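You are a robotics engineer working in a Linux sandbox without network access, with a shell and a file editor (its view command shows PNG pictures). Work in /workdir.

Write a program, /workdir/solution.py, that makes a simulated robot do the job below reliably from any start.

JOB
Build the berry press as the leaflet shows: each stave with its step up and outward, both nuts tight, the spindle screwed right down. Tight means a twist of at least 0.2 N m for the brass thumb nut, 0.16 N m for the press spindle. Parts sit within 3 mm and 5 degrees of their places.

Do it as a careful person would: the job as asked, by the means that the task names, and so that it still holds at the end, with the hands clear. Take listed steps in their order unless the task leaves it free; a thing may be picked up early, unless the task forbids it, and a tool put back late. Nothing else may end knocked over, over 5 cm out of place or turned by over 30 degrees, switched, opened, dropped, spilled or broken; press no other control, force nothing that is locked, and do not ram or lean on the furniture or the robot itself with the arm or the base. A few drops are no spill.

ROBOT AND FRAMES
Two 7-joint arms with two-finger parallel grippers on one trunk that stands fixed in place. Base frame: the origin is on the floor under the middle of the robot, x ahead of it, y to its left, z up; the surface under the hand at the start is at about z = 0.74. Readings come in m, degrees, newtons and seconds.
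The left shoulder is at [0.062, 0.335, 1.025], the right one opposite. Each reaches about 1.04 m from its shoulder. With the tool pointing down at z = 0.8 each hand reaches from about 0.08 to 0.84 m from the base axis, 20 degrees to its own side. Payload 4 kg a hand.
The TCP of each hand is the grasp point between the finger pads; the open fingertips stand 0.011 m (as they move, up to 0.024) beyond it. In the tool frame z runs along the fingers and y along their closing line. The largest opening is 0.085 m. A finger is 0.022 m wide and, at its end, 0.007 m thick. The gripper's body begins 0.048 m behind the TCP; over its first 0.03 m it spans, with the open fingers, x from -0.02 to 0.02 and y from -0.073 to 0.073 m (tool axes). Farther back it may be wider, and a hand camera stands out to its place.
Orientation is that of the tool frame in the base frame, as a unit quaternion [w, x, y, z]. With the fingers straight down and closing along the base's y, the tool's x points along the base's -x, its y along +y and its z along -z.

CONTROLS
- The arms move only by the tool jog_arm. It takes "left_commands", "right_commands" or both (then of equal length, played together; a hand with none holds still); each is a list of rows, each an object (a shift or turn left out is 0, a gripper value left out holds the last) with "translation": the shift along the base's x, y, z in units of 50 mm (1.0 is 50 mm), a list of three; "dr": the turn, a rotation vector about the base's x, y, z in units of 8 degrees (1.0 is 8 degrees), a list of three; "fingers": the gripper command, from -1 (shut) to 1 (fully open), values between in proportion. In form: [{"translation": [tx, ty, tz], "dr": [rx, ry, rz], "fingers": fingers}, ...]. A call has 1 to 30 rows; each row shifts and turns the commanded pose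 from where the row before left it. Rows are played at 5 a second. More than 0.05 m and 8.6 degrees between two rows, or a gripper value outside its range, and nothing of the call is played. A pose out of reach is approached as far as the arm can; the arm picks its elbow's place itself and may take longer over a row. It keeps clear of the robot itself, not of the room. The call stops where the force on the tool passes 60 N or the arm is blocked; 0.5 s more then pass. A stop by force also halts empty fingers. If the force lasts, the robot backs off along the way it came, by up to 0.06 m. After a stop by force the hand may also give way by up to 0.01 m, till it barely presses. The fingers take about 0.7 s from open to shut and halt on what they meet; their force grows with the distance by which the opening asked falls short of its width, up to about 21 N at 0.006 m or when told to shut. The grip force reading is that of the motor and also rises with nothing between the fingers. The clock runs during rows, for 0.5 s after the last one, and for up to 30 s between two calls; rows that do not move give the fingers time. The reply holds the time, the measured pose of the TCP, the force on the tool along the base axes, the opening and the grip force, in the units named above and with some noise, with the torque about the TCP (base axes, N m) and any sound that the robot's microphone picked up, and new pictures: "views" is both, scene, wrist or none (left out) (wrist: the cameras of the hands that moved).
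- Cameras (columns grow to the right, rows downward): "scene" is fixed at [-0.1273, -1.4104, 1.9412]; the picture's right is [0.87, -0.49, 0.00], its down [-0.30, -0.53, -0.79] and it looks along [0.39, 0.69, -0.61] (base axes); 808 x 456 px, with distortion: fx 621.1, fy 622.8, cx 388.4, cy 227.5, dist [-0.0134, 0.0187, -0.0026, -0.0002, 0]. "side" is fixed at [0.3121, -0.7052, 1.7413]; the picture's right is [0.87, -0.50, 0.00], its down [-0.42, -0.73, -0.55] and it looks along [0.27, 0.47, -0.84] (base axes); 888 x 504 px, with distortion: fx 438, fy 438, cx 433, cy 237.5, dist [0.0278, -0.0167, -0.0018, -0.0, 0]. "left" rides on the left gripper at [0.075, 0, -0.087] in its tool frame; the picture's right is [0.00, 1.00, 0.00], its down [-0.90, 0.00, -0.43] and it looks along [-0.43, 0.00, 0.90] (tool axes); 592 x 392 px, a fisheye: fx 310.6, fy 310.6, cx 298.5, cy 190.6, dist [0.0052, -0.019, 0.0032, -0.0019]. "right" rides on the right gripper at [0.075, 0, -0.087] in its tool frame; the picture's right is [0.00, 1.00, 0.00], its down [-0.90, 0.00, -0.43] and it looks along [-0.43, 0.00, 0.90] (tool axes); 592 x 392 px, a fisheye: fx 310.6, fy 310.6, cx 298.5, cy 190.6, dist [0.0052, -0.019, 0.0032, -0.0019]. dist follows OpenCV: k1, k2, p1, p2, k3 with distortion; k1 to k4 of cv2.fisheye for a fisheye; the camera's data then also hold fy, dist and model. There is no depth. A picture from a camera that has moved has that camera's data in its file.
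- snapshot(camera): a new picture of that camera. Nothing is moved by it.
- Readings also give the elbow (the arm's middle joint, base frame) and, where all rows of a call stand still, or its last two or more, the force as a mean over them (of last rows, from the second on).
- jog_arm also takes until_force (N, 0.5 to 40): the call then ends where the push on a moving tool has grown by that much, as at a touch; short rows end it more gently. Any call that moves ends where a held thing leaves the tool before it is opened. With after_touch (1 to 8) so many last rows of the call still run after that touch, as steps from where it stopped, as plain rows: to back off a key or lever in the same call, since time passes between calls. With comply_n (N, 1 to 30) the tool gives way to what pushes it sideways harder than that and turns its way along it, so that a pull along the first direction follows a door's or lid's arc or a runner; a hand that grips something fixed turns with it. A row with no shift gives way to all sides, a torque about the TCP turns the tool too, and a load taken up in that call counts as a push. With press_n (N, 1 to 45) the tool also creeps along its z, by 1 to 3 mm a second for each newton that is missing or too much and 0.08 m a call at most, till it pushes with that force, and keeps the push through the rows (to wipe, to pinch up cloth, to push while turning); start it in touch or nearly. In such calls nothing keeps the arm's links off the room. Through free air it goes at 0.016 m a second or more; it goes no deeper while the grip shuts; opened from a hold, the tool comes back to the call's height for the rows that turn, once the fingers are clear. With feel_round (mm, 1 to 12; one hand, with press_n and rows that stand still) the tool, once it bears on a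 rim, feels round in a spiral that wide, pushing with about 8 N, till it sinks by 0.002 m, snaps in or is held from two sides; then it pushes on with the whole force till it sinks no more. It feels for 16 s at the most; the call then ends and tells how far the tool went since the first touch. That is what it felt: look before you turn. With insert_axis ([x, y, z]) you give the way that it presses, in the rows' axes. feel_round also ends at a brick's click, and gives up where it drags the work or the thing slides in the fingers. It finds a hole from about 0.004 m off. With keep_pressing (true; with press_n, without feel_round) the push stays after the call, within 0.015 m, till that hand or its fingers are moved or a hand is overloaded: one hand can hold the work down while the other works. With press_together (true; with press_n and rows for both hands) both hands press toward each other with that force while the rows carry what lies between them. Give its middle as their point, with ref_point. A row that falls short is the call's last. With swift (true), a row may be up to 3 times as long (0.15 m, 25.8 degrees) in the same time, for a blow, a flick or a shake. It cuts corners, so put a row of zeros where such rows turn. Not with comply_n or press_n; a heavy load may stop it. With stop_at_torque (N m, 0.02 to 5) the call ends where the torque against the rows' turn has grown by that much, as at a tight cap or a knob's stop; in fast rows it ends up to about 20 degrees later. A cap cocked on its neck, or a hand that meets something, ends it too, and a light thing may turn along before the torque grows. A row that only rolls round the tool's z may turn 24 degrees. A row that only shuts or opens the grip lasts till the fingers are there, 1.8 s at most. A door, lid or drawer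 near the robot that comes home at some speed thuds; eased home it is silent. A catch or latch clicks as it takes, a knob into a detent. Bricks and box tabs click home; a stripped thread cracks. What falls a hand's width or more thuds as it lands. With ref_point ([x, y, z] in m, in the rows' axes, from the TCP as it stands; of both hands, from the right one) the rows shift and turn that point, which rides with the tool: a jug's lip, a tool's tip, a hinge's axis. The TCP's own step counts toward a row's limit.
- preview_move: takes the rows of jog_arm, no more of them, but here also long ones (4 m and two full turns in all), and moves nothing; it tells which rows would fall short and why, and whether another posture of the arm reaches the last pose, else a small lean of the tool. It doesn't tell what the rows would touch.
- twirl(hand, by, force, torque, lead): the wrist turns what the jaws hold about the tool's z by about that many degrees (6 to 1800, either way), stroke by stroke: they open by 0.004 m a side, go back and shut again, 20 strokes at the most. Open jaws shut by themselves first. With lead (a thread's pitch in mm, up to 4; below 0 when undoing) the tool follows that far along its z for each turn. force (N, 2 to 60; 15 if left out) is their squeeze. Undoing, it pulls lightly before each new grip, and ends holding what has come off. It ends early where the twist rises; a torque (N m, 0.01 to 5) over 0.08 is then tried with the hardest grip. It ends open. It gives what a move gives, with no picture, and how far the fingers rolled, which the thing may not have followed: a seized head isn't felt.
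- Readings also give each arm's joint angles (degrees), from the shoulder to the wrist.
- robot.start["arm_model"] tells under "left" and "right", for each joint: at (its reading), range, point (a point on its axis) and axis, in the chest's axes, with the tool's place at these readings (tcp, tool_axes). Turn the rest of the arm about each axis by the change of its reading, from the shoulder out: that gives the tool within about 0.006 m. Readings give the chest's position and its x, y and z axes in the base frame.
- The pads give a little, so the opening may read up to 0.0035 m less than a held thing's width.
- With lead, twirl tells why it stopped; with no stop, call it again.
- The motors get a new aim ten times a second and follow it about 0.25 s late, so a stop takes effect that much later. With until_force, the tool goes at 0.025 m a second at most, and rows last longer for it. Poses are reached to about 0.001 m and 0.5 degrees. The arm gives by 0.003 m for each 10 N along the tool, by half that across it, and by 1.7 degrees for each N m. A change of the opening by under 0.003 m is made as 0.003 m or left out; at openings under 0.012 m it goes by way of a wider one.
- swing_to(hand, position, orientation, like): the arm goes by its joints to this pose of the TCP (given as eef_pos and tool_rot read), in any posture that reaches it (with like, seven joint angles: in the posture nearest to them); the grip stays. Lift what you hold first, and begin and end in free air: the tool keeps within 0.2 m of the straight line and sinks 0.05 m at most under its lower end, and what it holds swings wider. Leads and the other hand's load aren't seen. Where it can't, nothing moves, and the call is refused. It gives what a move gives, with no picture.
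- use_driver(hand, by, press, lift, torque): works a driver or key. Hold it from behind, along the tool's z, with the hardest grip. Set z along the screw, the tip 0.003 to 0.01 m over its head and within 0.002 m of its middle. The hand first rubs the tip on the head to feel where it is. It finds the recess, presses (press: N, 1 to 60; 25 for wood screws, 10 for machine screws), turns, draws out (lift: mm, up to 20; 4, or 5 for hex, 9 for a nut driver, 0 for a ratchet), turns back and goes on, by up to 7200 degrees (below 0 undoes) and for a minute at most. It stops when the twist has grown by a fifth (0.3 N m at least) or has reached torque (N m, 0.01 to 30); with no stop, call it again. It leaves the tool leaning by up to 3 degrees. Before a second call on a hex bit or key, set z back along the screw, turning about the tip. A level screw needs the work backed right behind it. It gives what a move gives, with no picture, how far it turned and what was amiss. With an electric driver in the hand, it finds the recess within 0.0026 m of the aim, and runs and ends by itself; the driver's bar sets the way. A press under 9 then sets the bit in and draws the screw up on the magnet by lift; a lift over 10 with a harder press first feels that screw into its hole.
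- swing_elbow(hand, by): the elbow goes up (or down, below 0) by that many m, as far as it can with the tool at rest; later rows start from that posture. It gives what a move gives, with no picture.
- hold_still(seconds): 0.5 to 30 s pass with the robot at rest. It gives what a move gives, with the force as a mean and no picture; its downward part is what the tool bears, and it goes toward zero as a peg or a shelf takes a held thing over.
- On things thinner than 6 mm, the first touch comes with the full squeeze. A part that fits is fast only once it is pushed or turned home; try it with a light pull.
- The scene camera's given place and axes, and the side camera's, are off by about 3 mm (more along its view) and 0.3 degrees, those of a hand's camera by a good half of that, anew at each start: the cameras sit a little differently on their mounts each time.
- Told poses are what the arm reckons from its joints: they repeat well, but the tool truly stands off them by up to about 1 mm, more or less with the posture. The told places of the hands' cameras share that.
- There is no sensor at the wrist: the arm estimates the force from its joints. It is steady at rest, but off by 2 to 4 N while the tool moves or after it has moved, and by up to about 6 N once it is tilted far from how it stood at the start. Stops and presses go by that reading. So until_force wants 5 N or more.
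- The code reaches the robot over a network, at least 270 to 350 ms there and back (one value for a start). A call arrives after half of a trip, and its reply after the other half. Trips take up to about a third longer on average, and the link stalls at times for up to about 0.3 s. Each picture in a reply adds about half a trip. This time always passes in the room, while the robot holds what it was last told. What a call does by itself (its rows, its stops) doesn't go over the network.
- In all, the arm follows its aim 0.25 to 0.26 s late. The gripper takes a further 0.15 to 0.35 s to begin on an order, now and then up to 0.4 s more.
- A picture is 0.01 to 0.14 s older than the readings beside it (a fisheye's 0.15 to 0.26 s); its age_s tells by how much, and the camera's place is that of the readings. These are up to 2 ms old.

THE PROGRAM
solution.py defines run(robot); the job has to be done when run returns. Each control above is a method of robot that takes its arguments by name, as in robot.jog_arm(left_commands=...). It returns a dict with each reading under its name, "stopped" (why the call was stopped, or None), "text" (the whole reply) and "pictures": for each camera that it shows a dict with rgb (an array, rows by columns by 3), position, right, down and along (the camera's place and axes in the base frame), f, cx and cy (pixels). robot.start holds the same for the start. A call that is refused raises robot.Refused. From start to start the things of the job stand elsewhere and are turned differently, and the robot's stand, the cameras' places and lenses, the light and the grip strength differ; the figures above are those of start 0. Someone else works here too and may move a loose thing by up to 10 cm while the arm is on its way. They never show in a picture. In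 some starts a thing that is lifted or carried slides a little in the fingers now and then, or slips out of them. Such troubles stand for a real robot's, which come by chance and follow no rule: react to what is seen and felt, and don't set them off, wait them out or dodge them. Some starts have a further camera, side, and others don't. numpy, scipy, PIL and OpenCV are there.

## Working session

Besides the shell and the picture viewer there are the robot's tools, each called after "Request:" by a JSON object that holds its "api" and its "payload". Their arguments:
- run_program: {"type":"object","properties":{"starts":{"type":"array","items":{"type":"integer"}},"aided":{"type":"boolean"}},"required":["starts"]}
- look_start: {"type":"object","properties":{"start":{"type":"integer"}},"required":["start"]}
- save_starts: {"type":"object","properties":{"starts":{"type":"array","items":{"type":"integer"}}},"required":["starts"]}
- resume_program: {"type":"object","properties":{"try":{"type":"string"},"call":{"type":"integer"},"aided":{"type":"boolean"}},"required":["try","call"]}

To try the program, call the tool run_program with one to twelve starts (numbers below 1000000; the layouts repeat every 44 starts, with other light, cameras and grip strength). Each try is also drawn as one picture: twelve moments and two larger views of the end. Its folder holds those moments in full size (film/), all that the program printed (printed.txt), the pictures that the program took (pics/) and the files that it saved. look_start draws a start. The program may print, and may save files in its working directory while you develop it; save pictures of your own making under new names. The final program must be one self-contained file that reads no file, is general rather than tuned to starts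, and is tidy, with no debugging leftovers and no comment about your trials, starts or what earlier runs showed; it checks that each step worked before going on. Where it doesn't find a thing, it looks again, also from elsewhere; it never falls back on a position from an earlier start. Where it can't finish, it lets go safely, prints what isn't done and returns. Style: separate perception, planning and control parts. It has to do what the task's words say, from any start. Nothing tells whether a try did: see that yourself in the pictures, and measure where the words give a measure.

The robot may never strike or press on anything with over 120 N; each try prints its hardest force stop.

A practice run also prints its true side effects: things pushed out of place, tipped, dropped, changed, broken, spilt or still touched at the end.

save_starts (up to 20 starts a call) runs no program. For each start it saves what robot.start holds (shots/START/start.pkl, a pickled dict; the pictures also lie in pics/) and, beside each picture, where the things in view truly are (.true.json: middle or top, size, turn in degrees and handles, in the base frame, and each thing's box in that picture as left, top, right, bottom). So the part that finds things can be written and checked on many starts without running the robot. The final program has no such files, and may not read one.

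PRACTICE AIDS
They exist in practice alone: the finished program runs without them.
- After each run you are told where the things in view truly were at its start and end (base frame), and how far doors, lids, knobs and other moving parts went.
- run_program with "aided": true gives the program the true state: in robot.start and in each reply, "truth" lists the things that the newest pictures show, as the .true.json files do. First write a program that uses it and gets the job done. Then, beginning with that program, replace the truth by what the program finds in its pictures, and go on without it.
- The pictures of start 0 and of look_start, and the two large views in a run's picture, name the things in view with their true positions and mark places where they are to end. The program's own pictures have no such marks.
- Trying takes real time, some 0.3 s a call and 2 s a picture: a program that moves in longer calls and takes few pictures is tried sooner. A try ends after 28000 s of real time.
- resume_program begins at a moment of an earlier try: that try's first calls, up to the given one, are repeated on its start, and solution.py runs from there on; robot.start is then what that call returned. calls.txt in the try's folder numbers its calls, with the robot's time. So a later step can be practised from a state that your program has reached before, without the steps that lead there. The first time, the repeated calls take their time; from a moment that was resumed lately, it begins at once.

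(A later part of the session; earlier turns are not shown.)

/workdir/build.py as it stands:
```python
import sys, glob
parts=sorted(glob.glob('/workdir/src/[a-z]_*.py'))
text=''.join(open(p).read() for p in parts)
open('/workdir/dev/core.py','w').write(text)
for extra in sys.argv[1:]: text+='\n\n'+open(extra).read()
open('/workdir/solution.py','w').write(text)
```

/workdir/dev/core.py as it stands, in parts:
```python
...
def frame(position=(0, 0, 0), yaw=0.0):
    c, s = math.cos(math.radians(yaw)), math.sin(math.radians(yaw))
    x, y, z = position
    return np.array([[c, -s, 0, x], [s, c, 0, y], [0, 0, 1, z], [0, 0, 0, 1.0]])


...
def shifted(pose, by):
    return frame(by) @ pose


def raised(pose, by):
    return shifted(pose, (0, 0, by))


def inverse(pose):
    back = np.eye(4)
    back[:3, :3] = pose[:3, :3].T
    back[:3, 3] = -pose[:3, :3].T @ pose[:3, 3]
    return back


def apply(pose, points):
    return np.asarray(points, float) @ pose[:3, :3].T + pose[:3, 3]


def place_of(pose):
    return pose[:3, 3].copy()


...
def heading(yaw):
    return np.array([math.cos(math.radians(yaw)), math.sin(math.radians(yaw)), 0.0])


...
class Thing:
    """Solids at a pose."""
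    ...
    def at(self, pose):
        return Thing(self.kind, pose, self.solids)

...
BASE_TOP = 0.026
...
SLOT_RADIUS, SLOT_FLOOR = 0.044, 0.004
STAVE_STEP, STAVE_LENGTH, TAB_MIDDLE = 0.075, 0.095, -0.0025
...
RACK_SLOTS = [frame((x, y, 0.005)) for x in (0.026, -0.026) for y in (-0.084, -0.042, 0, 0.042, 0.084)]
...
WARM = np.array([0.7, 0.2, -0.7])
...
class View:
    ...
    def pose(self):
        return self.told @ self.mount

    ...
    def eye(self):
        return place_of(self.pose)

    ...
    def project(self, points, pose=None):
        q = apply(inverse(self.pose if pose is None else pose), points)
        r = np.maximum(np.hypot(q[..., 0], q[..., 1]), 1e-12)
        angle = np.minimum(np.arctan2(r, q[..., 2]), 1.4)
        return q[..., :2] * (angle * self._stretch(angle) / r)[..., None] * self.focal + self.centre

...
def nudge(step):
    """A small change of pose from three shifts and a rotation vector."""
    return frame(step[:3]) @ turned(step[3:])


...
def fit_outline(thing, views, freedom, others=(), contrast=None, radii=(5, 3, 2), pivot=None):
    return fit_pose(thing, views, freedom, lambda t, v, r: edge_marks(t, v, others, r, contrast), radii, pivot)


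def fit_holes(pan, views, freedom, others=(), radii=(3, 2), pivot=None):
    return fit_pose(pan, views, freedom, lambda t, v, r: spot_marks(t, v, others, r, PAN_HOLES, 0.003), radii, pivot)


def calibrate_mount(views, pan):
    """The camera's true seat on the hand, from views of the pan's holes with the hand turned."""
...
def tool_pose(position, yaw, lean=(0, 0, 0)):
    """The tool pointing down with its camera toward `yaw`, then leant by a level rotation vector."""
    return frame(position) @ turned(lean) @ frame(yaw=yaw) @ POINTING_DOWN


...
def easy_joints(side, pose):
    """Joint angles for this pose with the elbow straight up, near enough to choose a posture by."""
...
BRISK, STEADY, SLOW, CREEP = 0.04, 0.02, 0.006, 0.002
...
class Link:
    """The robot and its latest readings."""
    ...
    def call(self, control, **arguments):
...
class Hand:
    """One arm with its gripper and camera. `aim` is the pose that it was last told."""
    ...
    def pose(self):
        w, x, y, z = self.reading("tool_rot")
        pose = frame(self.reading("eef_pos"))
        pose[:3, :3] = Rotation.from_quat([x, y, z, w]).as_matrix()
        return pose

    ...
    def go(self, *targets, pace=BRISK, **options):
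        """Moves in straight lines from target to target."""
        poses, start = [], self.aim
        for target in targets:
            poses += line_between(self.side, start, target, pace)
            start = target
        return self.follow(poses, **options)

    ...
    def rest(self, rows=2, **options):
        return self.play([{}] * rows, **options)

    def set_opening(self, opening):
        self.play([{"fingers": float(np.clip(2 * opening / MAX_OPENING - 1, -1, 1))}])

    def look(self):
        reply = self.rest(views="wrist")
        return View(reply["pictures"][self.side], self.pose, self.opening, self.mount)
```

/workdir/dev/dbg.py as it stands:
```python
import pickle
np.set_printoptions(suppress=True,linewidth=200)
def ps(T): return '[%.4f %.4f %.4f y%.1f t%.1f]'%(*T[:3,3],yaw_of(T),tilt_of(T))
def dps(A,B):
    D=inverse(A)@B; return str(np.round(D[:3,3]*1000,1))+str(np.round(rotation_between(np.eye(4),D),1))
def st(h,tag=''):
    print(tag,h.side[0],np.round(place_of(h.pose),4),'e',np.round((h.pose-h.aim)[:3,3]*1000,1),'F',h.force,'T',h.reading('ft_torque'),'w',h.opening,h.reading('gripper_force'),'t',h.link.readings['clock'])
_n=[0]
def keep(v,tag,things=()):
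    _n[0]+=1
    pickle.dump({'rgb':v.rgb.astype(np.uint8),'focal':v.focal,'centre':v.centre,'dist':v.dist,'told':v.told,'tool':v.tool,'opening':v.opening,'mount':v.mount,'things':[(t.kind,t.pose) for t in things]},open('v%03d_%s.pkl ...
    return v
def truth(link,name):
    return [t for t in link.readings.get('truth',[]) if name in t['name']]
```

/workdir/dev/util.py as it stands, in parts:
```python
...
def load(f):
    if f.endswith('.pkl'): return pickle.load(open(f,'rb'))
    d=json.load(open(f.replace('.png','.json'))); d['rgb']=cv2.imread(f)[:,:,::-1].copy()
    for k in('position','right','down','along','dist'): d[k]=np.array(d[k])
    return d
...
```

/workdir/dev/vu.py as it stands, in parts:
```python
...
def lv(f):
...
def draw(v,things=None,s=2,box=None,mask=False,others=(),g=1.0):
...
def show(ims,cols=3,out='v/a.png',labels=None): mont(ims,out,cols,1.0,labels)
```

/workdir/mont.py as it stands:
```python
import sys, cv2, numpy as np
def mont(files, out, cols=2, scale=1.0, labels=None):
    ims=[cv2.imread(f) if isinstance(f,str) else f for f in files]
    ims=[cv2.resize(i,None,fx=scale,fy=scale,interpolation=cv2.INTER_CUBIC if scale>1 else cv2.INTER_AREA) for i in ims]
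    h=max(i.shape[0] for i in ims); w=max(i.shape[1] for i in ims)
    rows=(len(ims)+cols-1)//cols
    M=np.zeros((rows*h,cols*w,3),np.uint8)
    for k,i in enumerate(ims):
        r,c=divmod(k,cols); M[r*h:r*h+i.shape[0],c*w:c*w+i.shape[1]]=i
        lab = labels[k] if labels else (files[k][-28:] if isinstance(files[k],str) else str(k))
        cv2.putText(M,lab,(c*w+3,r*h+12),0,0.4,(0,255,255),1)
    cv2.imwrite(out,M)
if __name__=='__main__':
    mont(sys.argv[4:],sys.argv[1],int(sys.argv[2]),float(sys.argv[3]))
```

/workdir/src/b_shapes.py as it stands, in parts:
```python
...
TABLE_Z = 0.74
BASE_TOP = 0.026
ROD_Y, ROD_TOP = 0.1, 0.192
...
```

```bash
cd /workdir && cat > /tmp/a.py <<'EOF'
from vu import *
fs=sorted(glob.glob('/workdir/runs/005_start5/x*pan.pkl'))+sorted(glob.glob('/workdir/runs/006_start5/x*.pkl'))
print([os.path.basename(f) for f in fs])
ims=[]
for f in fs[:4]:
    v=lv(f); ims.append(draw(v,[],s=2.2,box=((0.5584,0.2962,0.76),150,120)))
show(ims,2)
EOF
PYTHONPATH=dev python3 /tmp/a.py
```

```text
Traceback (most recent call last):
  File "/tmp/a.py", line 1, in <module>
    from vu import *
  File "/workdir/dev/vu.py", line 2, in <module>
    from core import *
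  File "/workdir/dev/core.py", line 10, in <module>
    import cv2
ModuleNotFoundError: No module named 'cv2'
```

View /workdir/v/a.png

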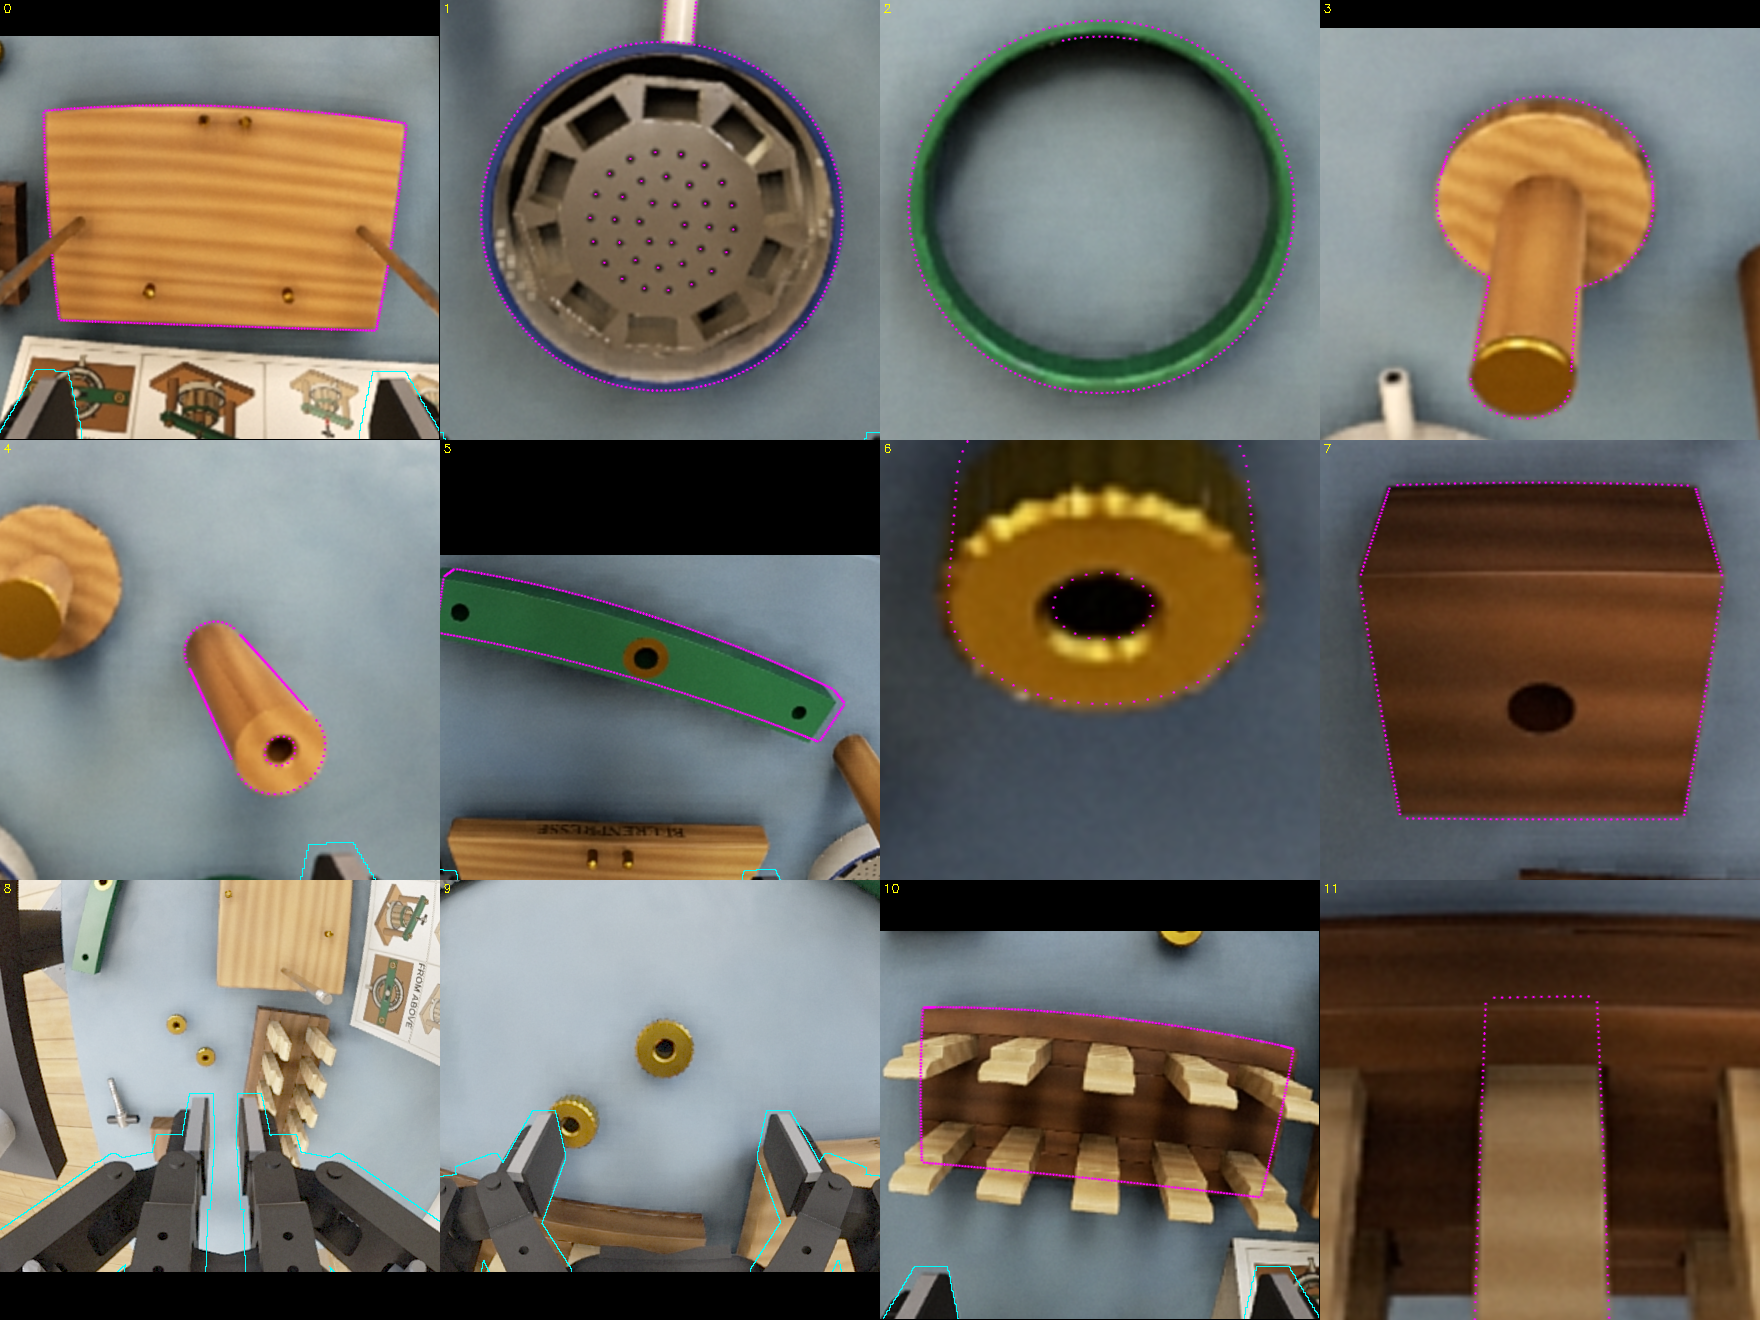

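```bash
cd /workdir
cat > dev/h/p2.py <<'EOF'
def tb(link,*names):
    r=link.call('snapshot',camera='scene')
    print([(t['centre'],t['yaw'],t['tilt']) for t in r.get('truth',[]) if any(n in t['name'] for n in names)])
def view_pose(point,yaw,h,back=0.03):
    return tool_pose(np.array([point[0],point[1],h])-back*heading(yaw),yaw)
def run(robot):
    link=Link(robot); L,R=Hand(link,'left'),Hand(link,'right')
    R.go(tool_pose((0.3,-0.45,1.05),-30))
    pan=Thing('pan',frame((0.5584,0.2962,0.74),175.5))
    vs=[]
    for yaw in (-100,-10,80):
        L.go(view_pose(place_of(pan.pose),yaw,0.93)); vs.append(keep(L.look(),'cal',[pan]))
    L.mount,pan.pose=calibrate_mount(vs,pan); print(dps(np.eye(4),L.mount),ps(pan.pose))
    base=Thing('base',frame((0.51,0.037,0.74),189))
    vs=[]
    for yaw in (-100,-10):
        L.go(raised(L.aim,1.0-L.aim[2,3]),view_pose(place_of(base.pose),yaw,1.0)); vs.append(keep(L.look(),'base',[base]))
    f=fit_outline(base,vs,(0.005,0.005,0,0,0,3),radii=(6,3,2),contrast=WARM); print(ps(f.pose),f.support); base.pose=f.pose
    # grip the rim at the back of the pan (far from the spout)
    g=pan.pose@tool_pose((-0.064,0,0.0235+0.024),90)
    L.set_opening(0.014)
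    L.go(raised(g,0.15),raised(g,0.03)); keep(L.look(),'pre',[pan])
    print(L.go(g,pace=SLOW)); st(L,'at'); L.set_opening(0); L.rest(3); st(L,'grip')
    held=inverse(L.pose)@pan.pose
    print(L.go(raised(g,0.05),pace=SLOW)); L.rest(3); st(L,'up')
    v=keep(L.look(),'held',[pan.at(L.pose@held)])
    f=fit_holes(pan.at(L.pose@held),[v],(0.003,0.003,0.003,4,4,3),radii=(5,3,2),pivot=L.pose); print(ps(f.pose),f.support,f.count,dps(L.pose@held,f.pose))
    tb(link,'pan','base')
    pickle.dump(dict(mount=L.mount,base=base.pose,held=inverse(L.pose)@f.pose),open('state.pkl','wb'))
EOF
python3 build.py dev/dbg.py dev/h/p2.py
```

```text
(no output)
```

Request:
{"api": "resume_program", "payload": {"try": "009_start5", "call": 42, "aided": true}}

```text
start 5: the program ran to its end; ended at 128 s after 21 calls; force stops 0; side effects: bp pan is still touched; picture: runs/010_start5/film.png
truly, at the start (base frame, m): press base middle [0.576, 0.033, 0.836], turned -92.0 degrees; juice pan middle [0.543, 0.297, 0.755], turned -95.0 degrees; basket stave middle [0.564, -0.144, 0.792], turned -96.0 degrees; basket stave middle [0.559, -0.186, 0.792], turned -96.0 degrees; basket stave middle [0.555, -0.228, 0.792], turned -96.0 degrees; basket stave middle [0.55, -0.269, 0.792], turned -96.0 degrees; basket stave middle [0.546, -0.311, 0.792], turned -96.0 degrees; basket stave middle [0.616, -0.15, 0.792], turned -96.0 degrees; basket stave middle [0.611, -0.192, 0.792], turned -96.0 degrees; basket stave middle [0.607, -0.233, 0.792], turned -96.0 degrees; basket stave middle [0.602, -0.275, 0.792], turned -96.0 degrees; basket stave middle [0.597, -0.317, 0.792], turned -96.0 degrees; green hoop middle [0.598, 0.473, 0.748], turned 63.0 degrees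; press stamp middle [0.378, 0.372, 0.788], turned -66.0 degrees; press post middle [0.424, 0.212, 0.802], turned -5.0 degrees; press post middle [0.414, 0.455, 0.802], turned 87.0 degrees
truly, at the end (base frame, m): press base middle [0.51, 0.037, 0.836], turned -81.0 degrees; juice pan middle [0.55, 0.298, 0.78], turned -96.0 degrees; basket stave middle [0.564, -0.144, 0.792], turned -96.0 degrees; basket stave middle [0.559, -0.186, 0.792], turned -96.0 degrees; basket stave middle [0.555, -0.228, 0.792], turned -96.0 degrees; basket stave middle [0.55, -0.269, 0.792], turned -96.0 degrees; basket stave middle [0.546, -0.311, 0.792], turned -96.0 degrees; basket stave middle [0.616, -0.15, 0.792], turned -96.0 degrees; basket stave middle [0.611, -0.192, 0.792], turned -96.0 degrees; basket stave middle [0.607, -0.233, 0.792], turned -96.0 degrees; basket stave middle [0.602, -0.275, 0.792], turned -96.0 degrees; basket stave middle [0.597, -0.317, 0.792], turned -96.0 degrees; green hoop middle [0.598, 0.473, 0.748], turned 63.0 degrees; press stamp middle [0.378, 0.372, 0.788], turned -66.0 degrees; press post middle [0.424, 0.212, 0.802], turned -5.0 degrees; press post middle [0.414, 0.455, 0.802], turned 87.0 degrees
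[-0.6  0.2 -2.4][-0. -0. -0.] [0.5583 0.2960 0.7400 y175.5 t0.0]
[0.5086 0.0368 0.7400 y-171.4 t0.0] 0.6998223801065719
None
at l [0.6215 0.2917 0.7872] e [-0.6  0.7 -0.3] F [ 0.1  1.1 -0.2] T [0.05, -0.2, 0.04] w 0.0143 0.0 t 118.9
grip l [0.6212 0.2916 0.7873] e [-0.9  0.6 -0.2] F [ 0.  -0.3  0.8] T [0.09, -0.21, 0.07] w 0.0043 41.1 t 121.9
None
up l [0.6217 0.2917 0.8379] e [-0.4  0.7  0.4] F [-0.3 -0.4 -4.5] T [0.1, -0.37, -0.26] w 0.0056 41.9 t 125.9
[0.5588 0.2956 0.7897 y175.5 t0.7] 0.08333333333333333 72 [-0.2  0.5 -0.9][0.3 0.5 0.2]
[([0.51, 0.037, 0.836], -81.0, 0), ([0.55, 0.298, 0.78], -96.0, 19)]
```

```bash
cd /workdir/dev && cat >> vu.py <<'EOF'
def ortho(v,pose,half,res,z=0.0,hy=None):
    hy=half if hy is None else hy
    xs=np.arange(-half,half,res)+res/2; ys=np.arange(-hy,hy,res)+res/2
    X,Y=np.meshgrid(xs,-ys); P=apply(pose,np.stack([X,Y,np.full_like(X,z)],-1))
    u=v.project(P).astype(np.float32)
    return cv2.remap(v.rgb[:,:,::-1].astype(np.uint8),u,None,cv2.INTER_CUBIC)
def grid(im,half,res,step=0.01,hy=None):
    im=im.copy(); hy=half if hy is None else hy
    for x in np.arange(-int(half/step),int(half/step)+1)*step:
        for y in np.arange(-int(hy/step),int(hy/step)+1)*step:
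            cv2.circle(im,(int(round(((x+half)/res-0.5)*8)),int(round(((hy-y)/res-0.5)*8))),8,(255,0,255) if (x or y) else (0,0,255),-1,cv2.LINE_AA,3)
    return im
def fl(run,pat): return sorted(glob.glob(f'/workdir/runs/{run:03d}_*/v*{pat}*.pkl'))
os.chdir('/workdir')
EOF
cat > t.py <<'EOF'
from vu import *
pan=frame((0.5583,0.2960,0.74),175.5); M=nudge(np.array([-0.0006,0.0002,-0.0024,0,0,0]))
ims=[]
for f in fl(10,'cal')[:1]+fl(10,'pre'):
    v=lv(f); v.mount=M; ims.append(grid(ortho(v,pan,0.075,0.0002,0.022),0.075,0.0002))
for f in fl(10,'pre')+fl(10,'held'): ims.append(draw(lv(f),[],s=1.25))
show(ims,2)
EOF
python3 t.py
```

```text
(no output)
```

View /workdir/v/a.png

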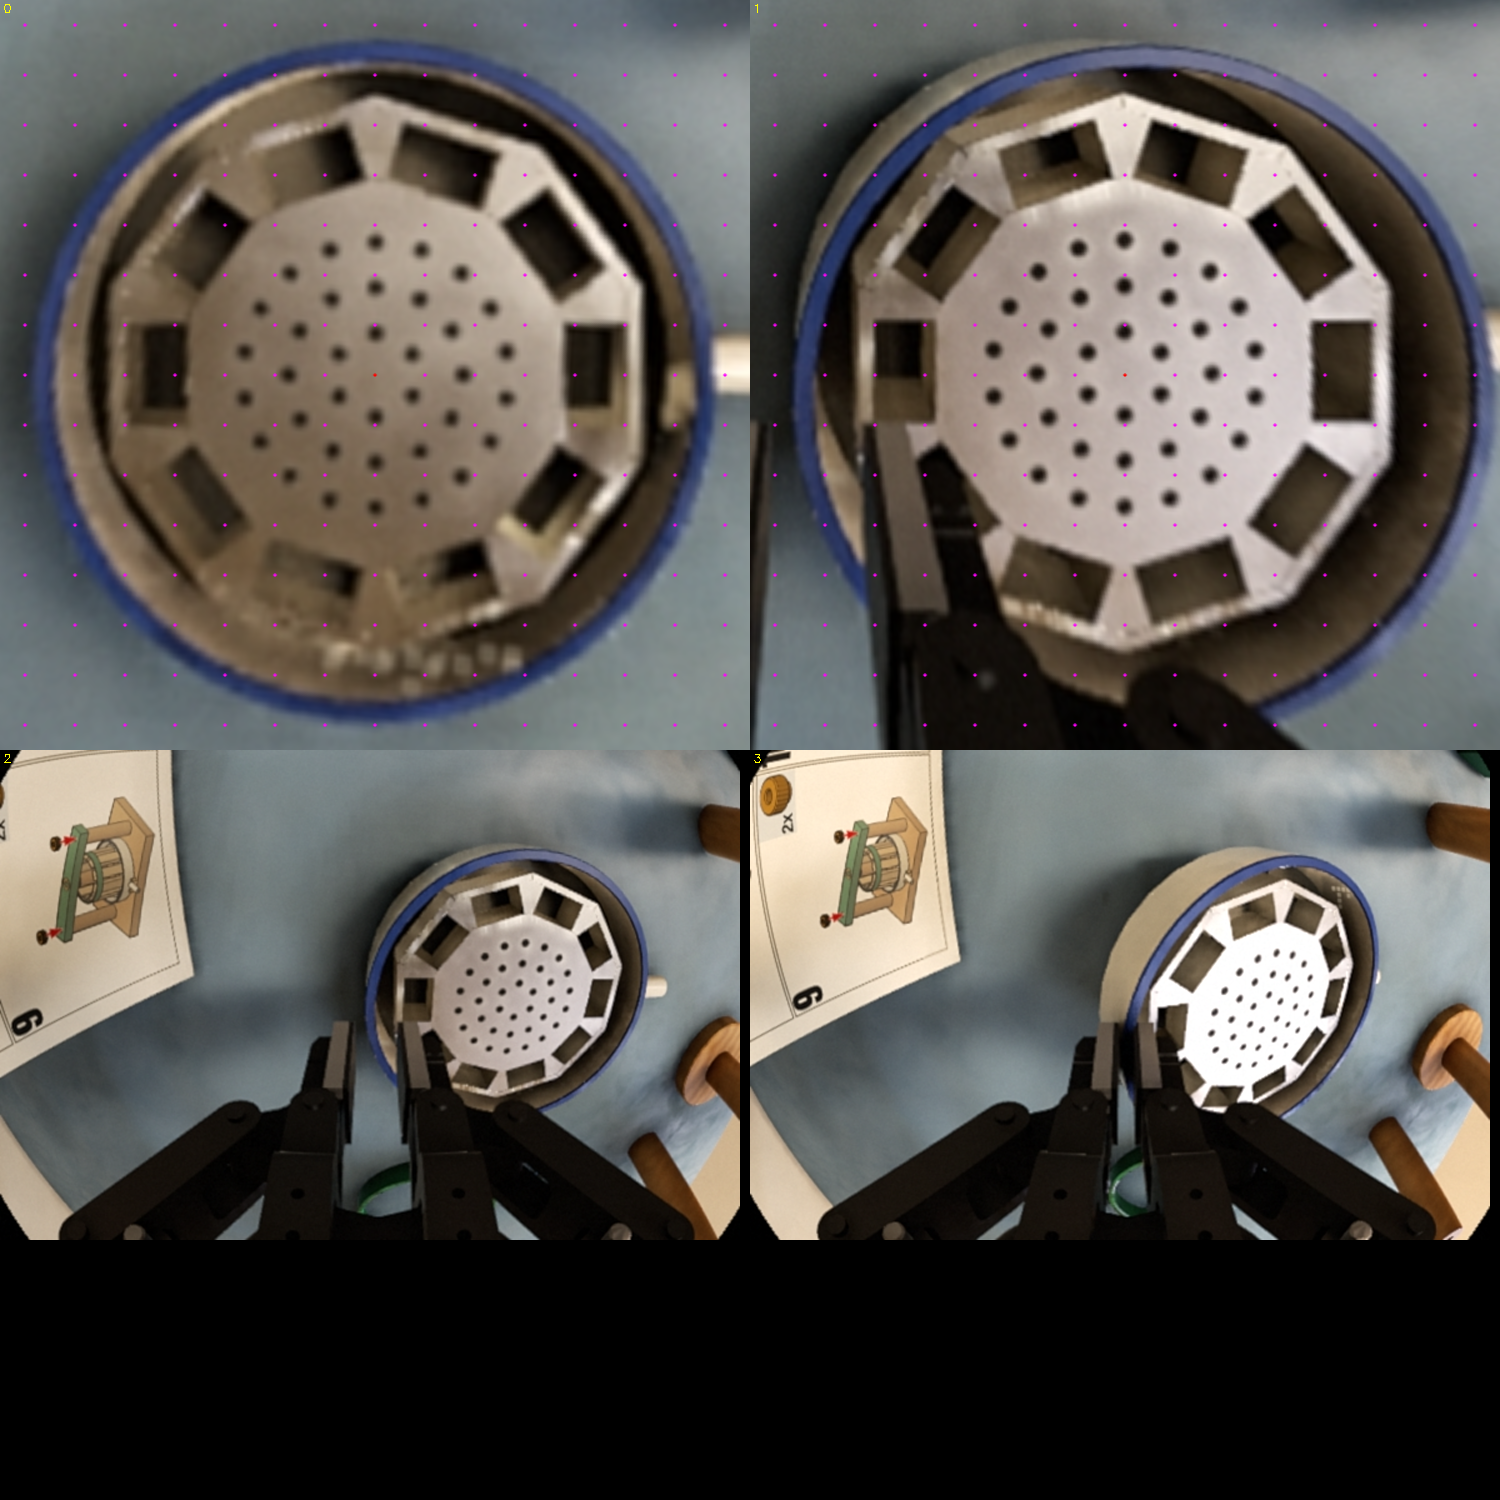

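```bash
cd /workdir && cat runs/010_start5/calls.txt | tail -22 | cut -c1-150; cat > dev/h/common.py <<'EOF'
def tb(link,*names):
    r=link.call('snapshot',camera='scene')
    print([(t['centre'],t['yaw'],t['tilt']) for t in r.get('truth',[]) if any(n in t['name'] for n in names)])
def view_pose(point,yaw,h,back=0.03):
    return tool_pose(np.array([point[0],point[1],h])-back*heading(yaw),yaw)
EOF
cat > dev/h/p3.py <<'EOF'
def run(robot):
    link=Link(robot); L,R=Hand(link,'left'),Hand(link,'right')
    S=pickle.load(open('/workdir/runs/010_start5/state.pkl','rb')); L.mount=S['mount']; base=Thing('base',S['base'])
    pan=Thing('pan',frame((0.5583,0.2960,0.74),175.5))
    g=pan.pose@tool_pose((-0.064,0,0.025+0.024),90)
    print(L.go(g,pace=SLOW)); st(L,'at')
    g=pan.pose@tool_pose((-0.0695,0,0.025+0.024),90)
    print(L.go(g,pace=CREEP)); st(L,'out')
    g=pan.pose@tool_pose((-0.0695,0,0.008+0.024),90)
    print(L.go(g,pace=CREEP,until_force=6)); st(L,'down')
    keep(L.look(),'in',[pan])
    L.set_opening(0); L.rest(3); st(L,'grip')
    v=keep(L.look(),'grip',[pan])
    f=fit_holes(pan.at(pan.pose@frame((-0.005,0,0))),[v],(0.003,0.003,0,0,0,3),radii=(5,3,2)); print(ps(f.pose),f.support,f.count)
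    held=inverse(L.pose)@f.pose
    print(L.go(raised(g,0.05),pace=SLOW)); L.rest(3); st(L,'up')
    v=keep(L.look(),'held',[pan.at(L.pose@held)])
    f=fit_holes(pan.at(L.pose@held),[v],(0.003,0.003,0.003,4,4,3),radii=(7,5,3,2),pivot=L.pose); print(ps(f.pose),f.support,f.count,dps(L.pose@held,f.pose))
    tb(link,'pan','base')
    pickle.dump(dict(mount=L.mount,base=base.pose,held=inverse(L.pose)@f.pose),open('state.pkl','wb'))
EOF
python3 build.py dev/dbg.py dev/h/common.py dev/h/p3.py
```

```text
42 79.8 s snapshot
43 83.9 s jog_arm
44 87.6 s jog_arm
45 88.8 s jog_arm
46 92.2 s jog_arm
47 93.4 s jog_arm
48 96.8 s jog_arm
49 98.0 s jog_arm
50 104.1 s jog_arm
51 105.3 s jog_arm
52 109.0 s jog_arm
53 110.2 s jog_arm
54 112.1 s jog_arm
55 115.7 s jog_arm
56 116.9 s jog_arm
57 118.9 s jog_arm
58 120.5 s jog_arm
59 121.9 s jog_arm
60 124.5 s jog_arm
61 125.9 s jog_arm
62 127.2 s jog_arm
63 127.7 s snapshot
```

Request:
{"api": "resume_program", "payload": {"try": "010_start5", "call": 56, "aided": true}}

```text
start 5: the program ran to its end; ended at 134 s after 11 calls; force stops 0; side effects: bp pan is still touched; picture: runs/011_start5/film.png
truly, at the start (base frame, m): press base middle [0.576, 0.033, 0.836], turned -92.0 degrees; juice pan middle [0.543, 0.297, 0.755], turned -95.0 degrees; basket stave middle [0.564, -0.144, 0.792], turned -96.0 degrees; basket stave middle [0.559, -0.186, 0.792], turned -96.0 degrees; basket stave middle [0.555, -0.228, 0.792], turned -96.0 degrees; basket stave middle [0.55, -0.269, 0.792], turned -96.0 degrees; basket stave middle [0.546, -0.311, 0.792], turned -96.0 degrees; basket stave middle [0.616, -0.15, 0.792], turned -96.0 degrees; basket stave middle [0.611, -0.192, 0.792], turned -96.0 degrees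; basket stave middle [0.607, -0.233, 0.792], turned -96.0 degrees; basket stave middle [0.602, -0.275, 0.792], turned -96.0 degrees; basket stave middle [0.597, -0.317, 0.792], turned -96.0 degrees; green hoop middle [0.598, 0.473, 0.748], turned 63.0 degrees; press stamp middle [0.378, 0.372, 0.788], turned -66.0 degrees; press post middle [0.424, 0.212, 0.802], turned -5.0 degrees; press post middle [0.414, 0.455, 0.802], turned 87.0 degrees
truly, at the end (base frame, m): press base middle [0.51, 0.037, 0.836], turned -81.0 degrees; juice pan middle [0.549, 0.297, 0.795], turned -95.0 degrees; basket stave middle [0.564, -0.144, 0.792], turned -96.0 degrees; basket stave middle [0.559, -0.186, 0.792], turned -96.0 degrees; basket stave middle [0.555, -0.228, 0.792], turned -96.0 degrees; basket stave middle [0.55, -0.269, 0.792], turned -96.0 degrees; basket stave middle [0.546, -0.311, 0.792], turned -96.0 degrees; basket stave middle [0.616, -0.15, 0.792], turned -96.0 degrees; basket stave middle [0.611, -0.192, 0.792], turned -96.0 degrees; basket stave middle [0.607, -0.233, 0.792], turned -96.0 degrees; basket stave middle [0.602, -0.275, 0.792], turned -96.0 degrees; basket stave middle [0.597, -0.317, 0.792], turned -96.0 degrees; green hoop middle [0.598, 0.473, 0.748], turned 63.0 degrees; press stamp middle [0.378, 0.372, 0.788], turned -66.0 degrees; press post middle [0.424, 0.212, 0.802], turned -5.0 degrees; press post middle [0.414, 0.455, 0.802], turned 87.0 degrees
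None
at l [0.6217 0.2908 0.7887] e [-0.4 -0.2 -0.3] F [-0.4  1.2 -0.2] T [-0.04, -0.26, 0.01] w 0.0143 0.2 t 118.9
None
out l [0.6272 0.2905 0.7893] e [-0.4 -0.   0.3] F [-0.5  0.8 -1.5] T [-0.07, -0.31, 0.05] w 0.0143 0.1 t 120.3
stopped in row 8 (left hand): the force on the tool changed by as much as was asked; the commanded pose now lies on the row's line, as far along as the tool got
down l [0.6277 0.2907 0.7802] e [0. 0. 0.] F [-0.4  2.6 -0.5] T [-0.17, -0.16, 0.09] w 0.0143 0.2 t 122.8
grip l [0.6276 0.2906 0.7801] e [-0.1 -0.1 -0.1] F [ 0.1  2.4 -1.3] T [-0.21, -0.05, 0.03] w 0.0043 40.6 t 127.3
[0.5629 0.2956 0.7400 y175.2 t0.0] 1.0 68
None
up l [0.6279 0.2904 0.822 ] e [ 0.3 -0.1 -0. ] F [ 0.5  1.2 -4.7] T [-0.04, -0.34, -0.28] w 0.0043 40.6 t 132.3
[0.5639 0.2954 0.7802 y175.2 t1.4] 1.0 68 [-0.4 -0.1 -1.2][-0.1  1.   0. ]
[([0.51, 0.037, 0.836], -81.0, 0), ([0.549, 0.297, 0.795], -95.0, 2)]
```

```bash
cd /workdir && cat > dev/h/p4.py <<'EOF'
def run(robot):
    link=Link(robot); L,R=Hand(link,'left'),Hand(link,'right')
    S=pickle.load(open('/workdir/runs/011_start5/state.pkl','rb')); L.mount=S['mount']; base=Thing('base',frame((0.5098,0.0368,0.74),188.6)); held=S['held']
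    goal=base.pose@frame((-0.0015,0,BASE_TOP)); pan=Thing('pan',goal)
    g=goal@inverse(held)
    print(L.go(raised(L.aim,0.2),raised(g,0.19),raised(g,0.025))); st(L,'over')
    v=keep(L.look(),'held',[pan.at(L.pose@held),base])
    f=fit_holes(pan.at(L.pose@held),[v],(0.003,0.003,0.003,4,4,3),radii=(5,3,2),pivot=L.pose); print(ps(f.pose),f.support,f.count,dps(L.pose@held,f.pose))
    held=inverse(L.pose)@f.pose; g=goal@inverse(held)
    print(L.go(raised(g,0.014),pace=SLOW));print(L.go(raised(g,-0.004),pace=CREEP,until_force=7)); st(L,'down'); print(ps(L.pose@held))
    L.set_opening(0.012); L.rest(3); st(L,'open')
    v=keep(L.look(),'open',[pan,base]); f=fit_holes(pan,[v],(0.004,0.004,0.003,0,0,3),radii=(6,3,2)); print(dps(base.pose,f.pose),f.support,f.count)
    print(L.go(shifted(L.aim,-0.002*heading(188.6)),pace=CREEP)); st(L,'back')
    print(L.go(raised(L.aim,0.03),pace=SLOW)); st(L,'up')
    v=keep(L.look(),'open',[pan,base]); f=fit_holes(pan,[v],(0.004,0.004,0.003,0,0,3),radii=(6,3,2)); print(dps(base.pose,f.pose),f.support,f.count)
    pan.pose=f.pose
    L.go(raised(L.aim,0.18),tool_pose((0.3,0.45,1.05),30)); L.set_opening(0.085)
    tb(link,'pan','base')
    vs=[]
    for yaw in (-80,10,100):
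        R.go(view_pose(place_of(pan.pose),yaw,0.97)); vs.append(keep(R.look(),'cal',[pan,base]))
    R.mount,pan.pose=calibrate_mount(vs,pan); print(dps(np.eye(4),R.mount),ps(pan.pose))
    rack=Thing('rack',frame((0.580,-0.230,0.74),174))
    staves=[Thing('stave',rack.pose@s) for s in RACK_SLOTS]
    R.set_opening(0.022)
    vs=[]
    for yaw,p in ((-96,(0.58,-0.17)),(-6,(0.55,-0.23)),(84,(0.58,-0.29))):
        R.go(tool_pose((*p,0.96),yaw)); vs.append(keep(R.look(),'rack',[rack]+staves))
    for s in staves:
        f=fit_outline(s,vs,(0.002,0.002,0.001,1,1,2),others=[rack]+[o for o in staves if o is not s]); print(dps(s.pose,f.pose),round(f.support,2),f.count); s.pose=f.pose
    pickle.dump(dict(mountL=L.mount,mountR=R.mount,base=base.pose,pan=pan.pose,staves=[s.pose for s in staves],rack=rack.pose),open('state.pkl','wb'))
EOF
python3 build.py dev/dbg.py dev/h/common.py dev/h/p4.py; tail -1 runs/011_start5/calls.txt
```

```text
67 134.1 s snapshot
```

Request:
{"api": "resume_program", "payload": {"try": "011_start5", "call": 66, "aided": true}}

```text
start 5: the program ran to its end; ended at 193 s after 26 calls; force stops 0; side effects: none; picture: runs/012_start5/film.png
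truly, at the start (base frame, m): press base middle [0.576, 0.033, 0.836], turned -92.0 degrees; juice pan middle [0.543, 0.297, 0.755], turned -95.0 degrees; basket stave middle [0.564, -0.144, 0.792], turned -96.0 degrees; basket stave middle [0.559, -0.186, 0.792], turned -96.0 degrees; basket stave middle [0.555, -0.228, 0.792], turned -96.0 degrees; basket stave middle [0.55, -0.269, 0.792], turned -96.0 degrees; basket stave middle [0.546, -0.311, 0.792], turned -96.0 degrees; basket stave middle [0.616, -0.15, 0.792], turned -96.0 degrees; basket stave middle [0.611, -0.192, 0.792], turned -96.0 degrees; basket stave middle [0.607, -0.233, 0.792], turned -96.0 degrees; basket stave middle [0.602, -0.275, 0.792], turned -96.0 degrees; basket stave middle [0.597, -0.317, 0.792], turned -96.0 degrees; green hoop middle [0.598, 0.473, 0.748], turned 63.0 degrees; press stamp middle [0.378, 0.372, 0.788], turned -66.0 degrees; press post middle [0.424, 0.212, 0.802], turned -5.0 degrees; press post middle [0.414, 0.455, 0.802], turned 87.0 degrees
truly, at the end (base frame, m): press base middle [0.51, 0.037, 0.836], turned -81.0 degrees; juice pan middle [0.494, 0.036, 0.783], turned -80.0 degrees; basket stave middle [0.564, -0.144, 0.792], turned -96.0 degrees; basket stave middle [0.559, -0.186, 0.792], turned -96.0 degrees; basket stave middle [0.555, -0.228, 0.792], turned -96.0 degrees; basket stave middle [0.55, -0.269, 0.792], turned -96.0 degrees; basket stave middle [0.546, -0.311, 0.792], turned -96.0 degrees; basket stave middle [0.616, -0.15, 0.792], turned -96.0 degrees; basket stave middle [0.611, -0.192, 0.792], turned -96.0 degrees; basket stave middle [0.607, -0.233, 0.792], turned -96.0 degrees; basket stave middle [0.602, -0.275, 0.792], turned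 -96.0 degrees; basket stave middle [0.597, -0.317, 0.792], turned -96.0 degrees; green hoop middle [0.598, 0.473, 0.748], turned 63.0 degrees; press stamp middle [0.378, 0.372, 0.788], turned -66.0 degrees; press post middle [0.424, 0.212, 0.802], turned -5.0 degrees; press post middle [0.414, 0.455, 0.802], turned 87.0 degrees
None
over l [0.5752 0.0472 0.8311] e [-0.5  0.1 -0. ] F [-0.1  1.5 -5.2] T [-0.19, -0.54, -0.15] w 0.0043 40.1 t 138.1
[0.5106 0.0369 0.7910 y-171.4 t0.1] 1.0 68 [-0.2 -0.1 -0.4][0.1 0.3 0. ]
None
stopped in row 4 (left hand): the force on the tool changed by as much as was asked; the commanded pose now lies on the row's line, as far along as the tool got
down l [0.5754 0.0477 0.8176] e [0. 0. 0.] F [-0.5  1.6 -3.9] T [0.13, -0.5, 0.02] w 0.0043 40.2 t 142.5
[0.5107 0.0375 0.7777 y-171.4 t0.5]
open l [0.5755 0.047  0.8183] e [ 0.1 -0.7  0.7] F [ 0.2  0.9 -0.3] T [0.16, -0.03, 0.0] w 0.0121 0.1 t 145.4
[-5.2  2.5 26.9][0.  0.  0.5] 0.2638888888888889 72
None
back l [0.5763 0.0474 0.8184] e [-1.1 -0.6  0.8] F [-1.2  0.6 -0.5] T [0.14, -0.02, -0.04] w 0.0121 0.8 t 148.0
None
up l [0.5773 0.0476 0.8486] e [-0.1 -0.4  1. ] F [ 1.1  1.3 -1.8] T [-0.13, 0.21, -0.1] w 0.0121 0.0 t 149.8
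[ 0.7 -1.4 28.1][0. 0. 1.] 1.0 72
[([0.51, 0.037, 0.836], -81.0, 0), ([0.494, 0.036, 0.783], -80.0, 0)]
[-0.5  0.4 -1.7][-0. -0. -0.] [0.5085 0.0391 0.7681 y-170.5 t0.0]
[-0.1  0.3  0.2][ 0.1  0.3 -0.3] 0.65 153
[ 1.2 -0.7 -0.3][-0.3 -0.3  0.9] 0.66 232
[ 0.9 -0.8 -0.1][-0.2 -0.1 -0.2] 0.69 245
[ 0.7  0.3 -0.2][ 0.3  0.2 -0.4] 0.65 224
[ 1.2 -0.5 -0.1][ 0.3 -0.1 -1.4] 0.69 150
[0.4 0.3 0.3][ 0.   0.1 -1. ] 0.92 167
[ 0.3 -0.5 -0.2][-0.4  0.3 -1. ] 0.96 257
[ 0.8 -0.2 -0. ][0.  0.4 0.4] 0.92 269
[ 1.1 -0.1 -0.2][0.1 0.2 1. ] 0.91 246
[ 1.   0.3 -0.4][0.4 0.3 0. ] 0.82 159
```

```bash
cd /workdir/dev && sed -i 's/^BASE_TOP = 0.026/BASE_TOP = 0.028/' ../src/b_shapes.py && (cd .. && python3 build.py) && cat > t.py <<'EOF'
from vu import *
ML=nudge(np.array([-0.0006,0.0002,-0.0024,0,0,0])); MR=nudge(np.array([-0.0005,0.0004,-0.0017,0,0,0]))
base=frame((0.5098,0.0368,0.74),188.8)
ims=[]
for f in fl(10,'base'):
    v=lv(f); v.mount=ML; ims.append(grid(ortho(v,base,0.09,0.0003,0.028,0.135),0.09,0.0003,hy=0.135))
for f in fl(12,'cal')[:1]:
    v=lv(f); v.mount=MR; ims.append(grid(ortho(v,base,0.09,0.0003,0.028,0.135),0.09,0.0003,hy=0.135))
show(ims,3)
EOF
python3 t.py
```

```text
(no output)
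```

View /workdir/v/a.png

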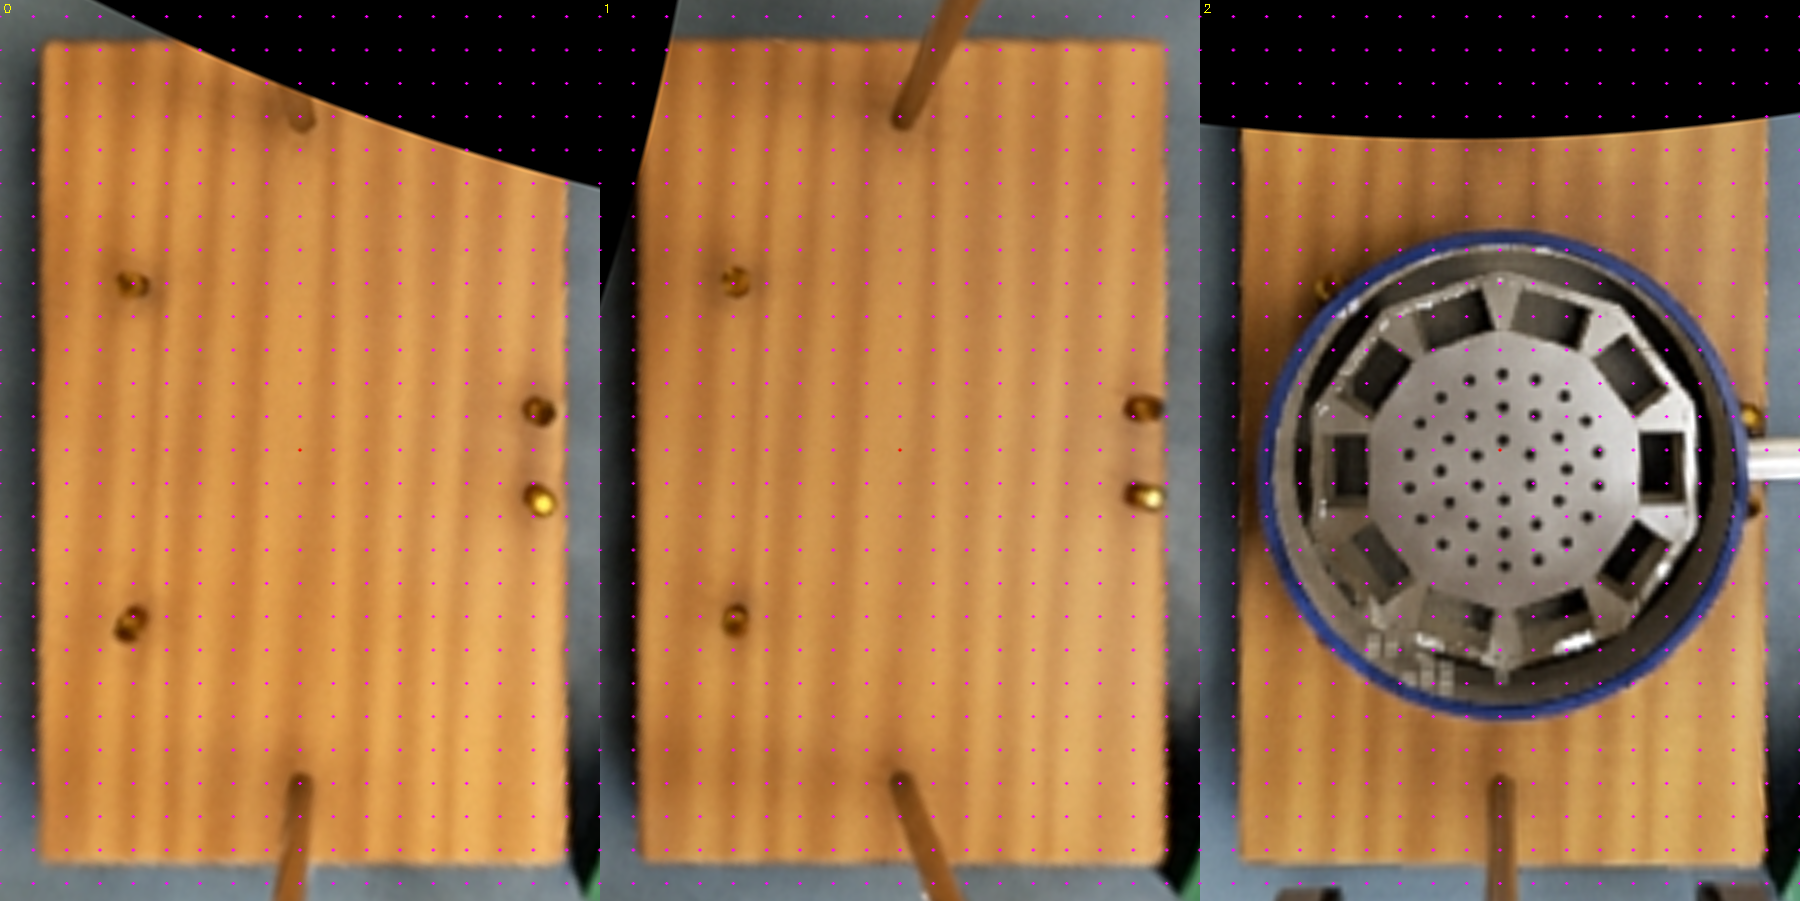

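```bash
cd /workdir && cat > dev/h/p5.py <<'EOF'
def run(robot):
    link=Link(robot); L,R=Hand(link,'left'),Hand(link,'right')
    S=pickle.load(open('/workdir/runs/012_start5/state.pkl','rb')); R.mount=S['mountR']; base=Thing('base',S['base']); pan=Thing('pan',S['pan'])
    staves=[Thing('stave',p) for p in S['staves']]; rack=Thing('rack',S['rack'])
    placed=[]
    for i,k in ((0,5),(1,4),(2,6)):
        s=staves[i]; goal=pan.pose@frame(yaw=36*k)@frame((SLOT_RADIUS,0,SLOT_FLOOR))
        grips=[tool_pose((TAB_MIDDLE,0,0.078+0.0238),y) for y in (90,-90)]
        grip=min(grips,key=lambda g:max(abs(easy_joints('right',p@g)[6]) for p in (s.pose,goal)))
        g=s.pose@grip
        R.set_opening(0.018)
        print(R.go(raised(R.aim,0.99-R.aim[2,3]),raised(g,0.99-g[2,3]),raised(g,0.03)),R.go(g,pace=SLOW)); st(R,'at')
        R.set_opening(0); R.rest(2); st(R,'grip')
        held=inverse(R.pose)@s.pose; held[1,3]=inverse(grip)[1,3]
        print(R.go(raised(g,0.03),pace=SLOW),R.go(raised(g,0.2))); st(R,'up')
        g=goal@inverse(held)
        print(R.go(raised(g,1.055-g[2,3]),raised(g,0.024))); st(R,'over')
        v=keep(R.look(),'over',[s.at(R.pose@held),pan]+placed)
        fp=fit_holes(pan,[v],(0.003,0.003,0,0,0,2),others=[s.at(R.pose@held)]+placed); print('pan',dps(pan.pose,fp.pose),fp.support,fp.count)
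        f=fit_outline(s.at(R.pose@held),[v],(0.001,0.0002,0.001,0.5,2,0.5),pivot=R.pose@frame((0,0,0.015)),contrast=WARM); print('stave',dps(R.pose@held,f.pose),f.support,f.count)
        keep(v,'fit',[s.at(f.pose),pan.at(fp.pose)])
        held=inverse(R.pose)@f.pose
        goal=fp.pose@frame(yaw=36*k)@frame((SLOT_RADIUS,0,SLOT_FLOOR))
        print('now',dps(goal,R.pose@held))
        g=goal@inverse(held)
        R.go(raised(g,0.020),pace=CREEP); print('now',dps(goal,R.pose@held))
        print(R.go(raised(g,-0.003),pace=CREEP,until_force=6)); print('now',dps(goal,R.pose@held)); st(R)
        if (inverse(goal)@R.pose@held)[2,3]>0.012:
            r=R.rest(4,press_n=8,feel_round=2); R.aim=R.pose; print(r['stopped'],r['text'][:400]); print('now',dps(goal,R.pose@held)); st(R)
        v=keep(R.look(),'in',[s.at(R.pose@held),pan]+placed)
        fp=fit_holes(pan,[v],(0.003,0.003,0,0,0,2),others=[s.at(R.pose@held)]+placed); print('pan',dps(pan.pose,fp.pose),fp.support,fp.count)
        R.set_opening(0.016); R.go(raised(R.aim,0.03),pace=SLOW)
        pan.pose=fp.pose; placed.append(s.at(goal))
        keep(R.look(),'out',[pan]+placed)
    tb(link,'pan','base','stave')
EOF
python3 build.py dev/dbg.py dev/h/common.py dev/h/p5.py; tail -1 runs/012_start5/calls.txt
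```

```text
92 193.1 s jog_arm
```

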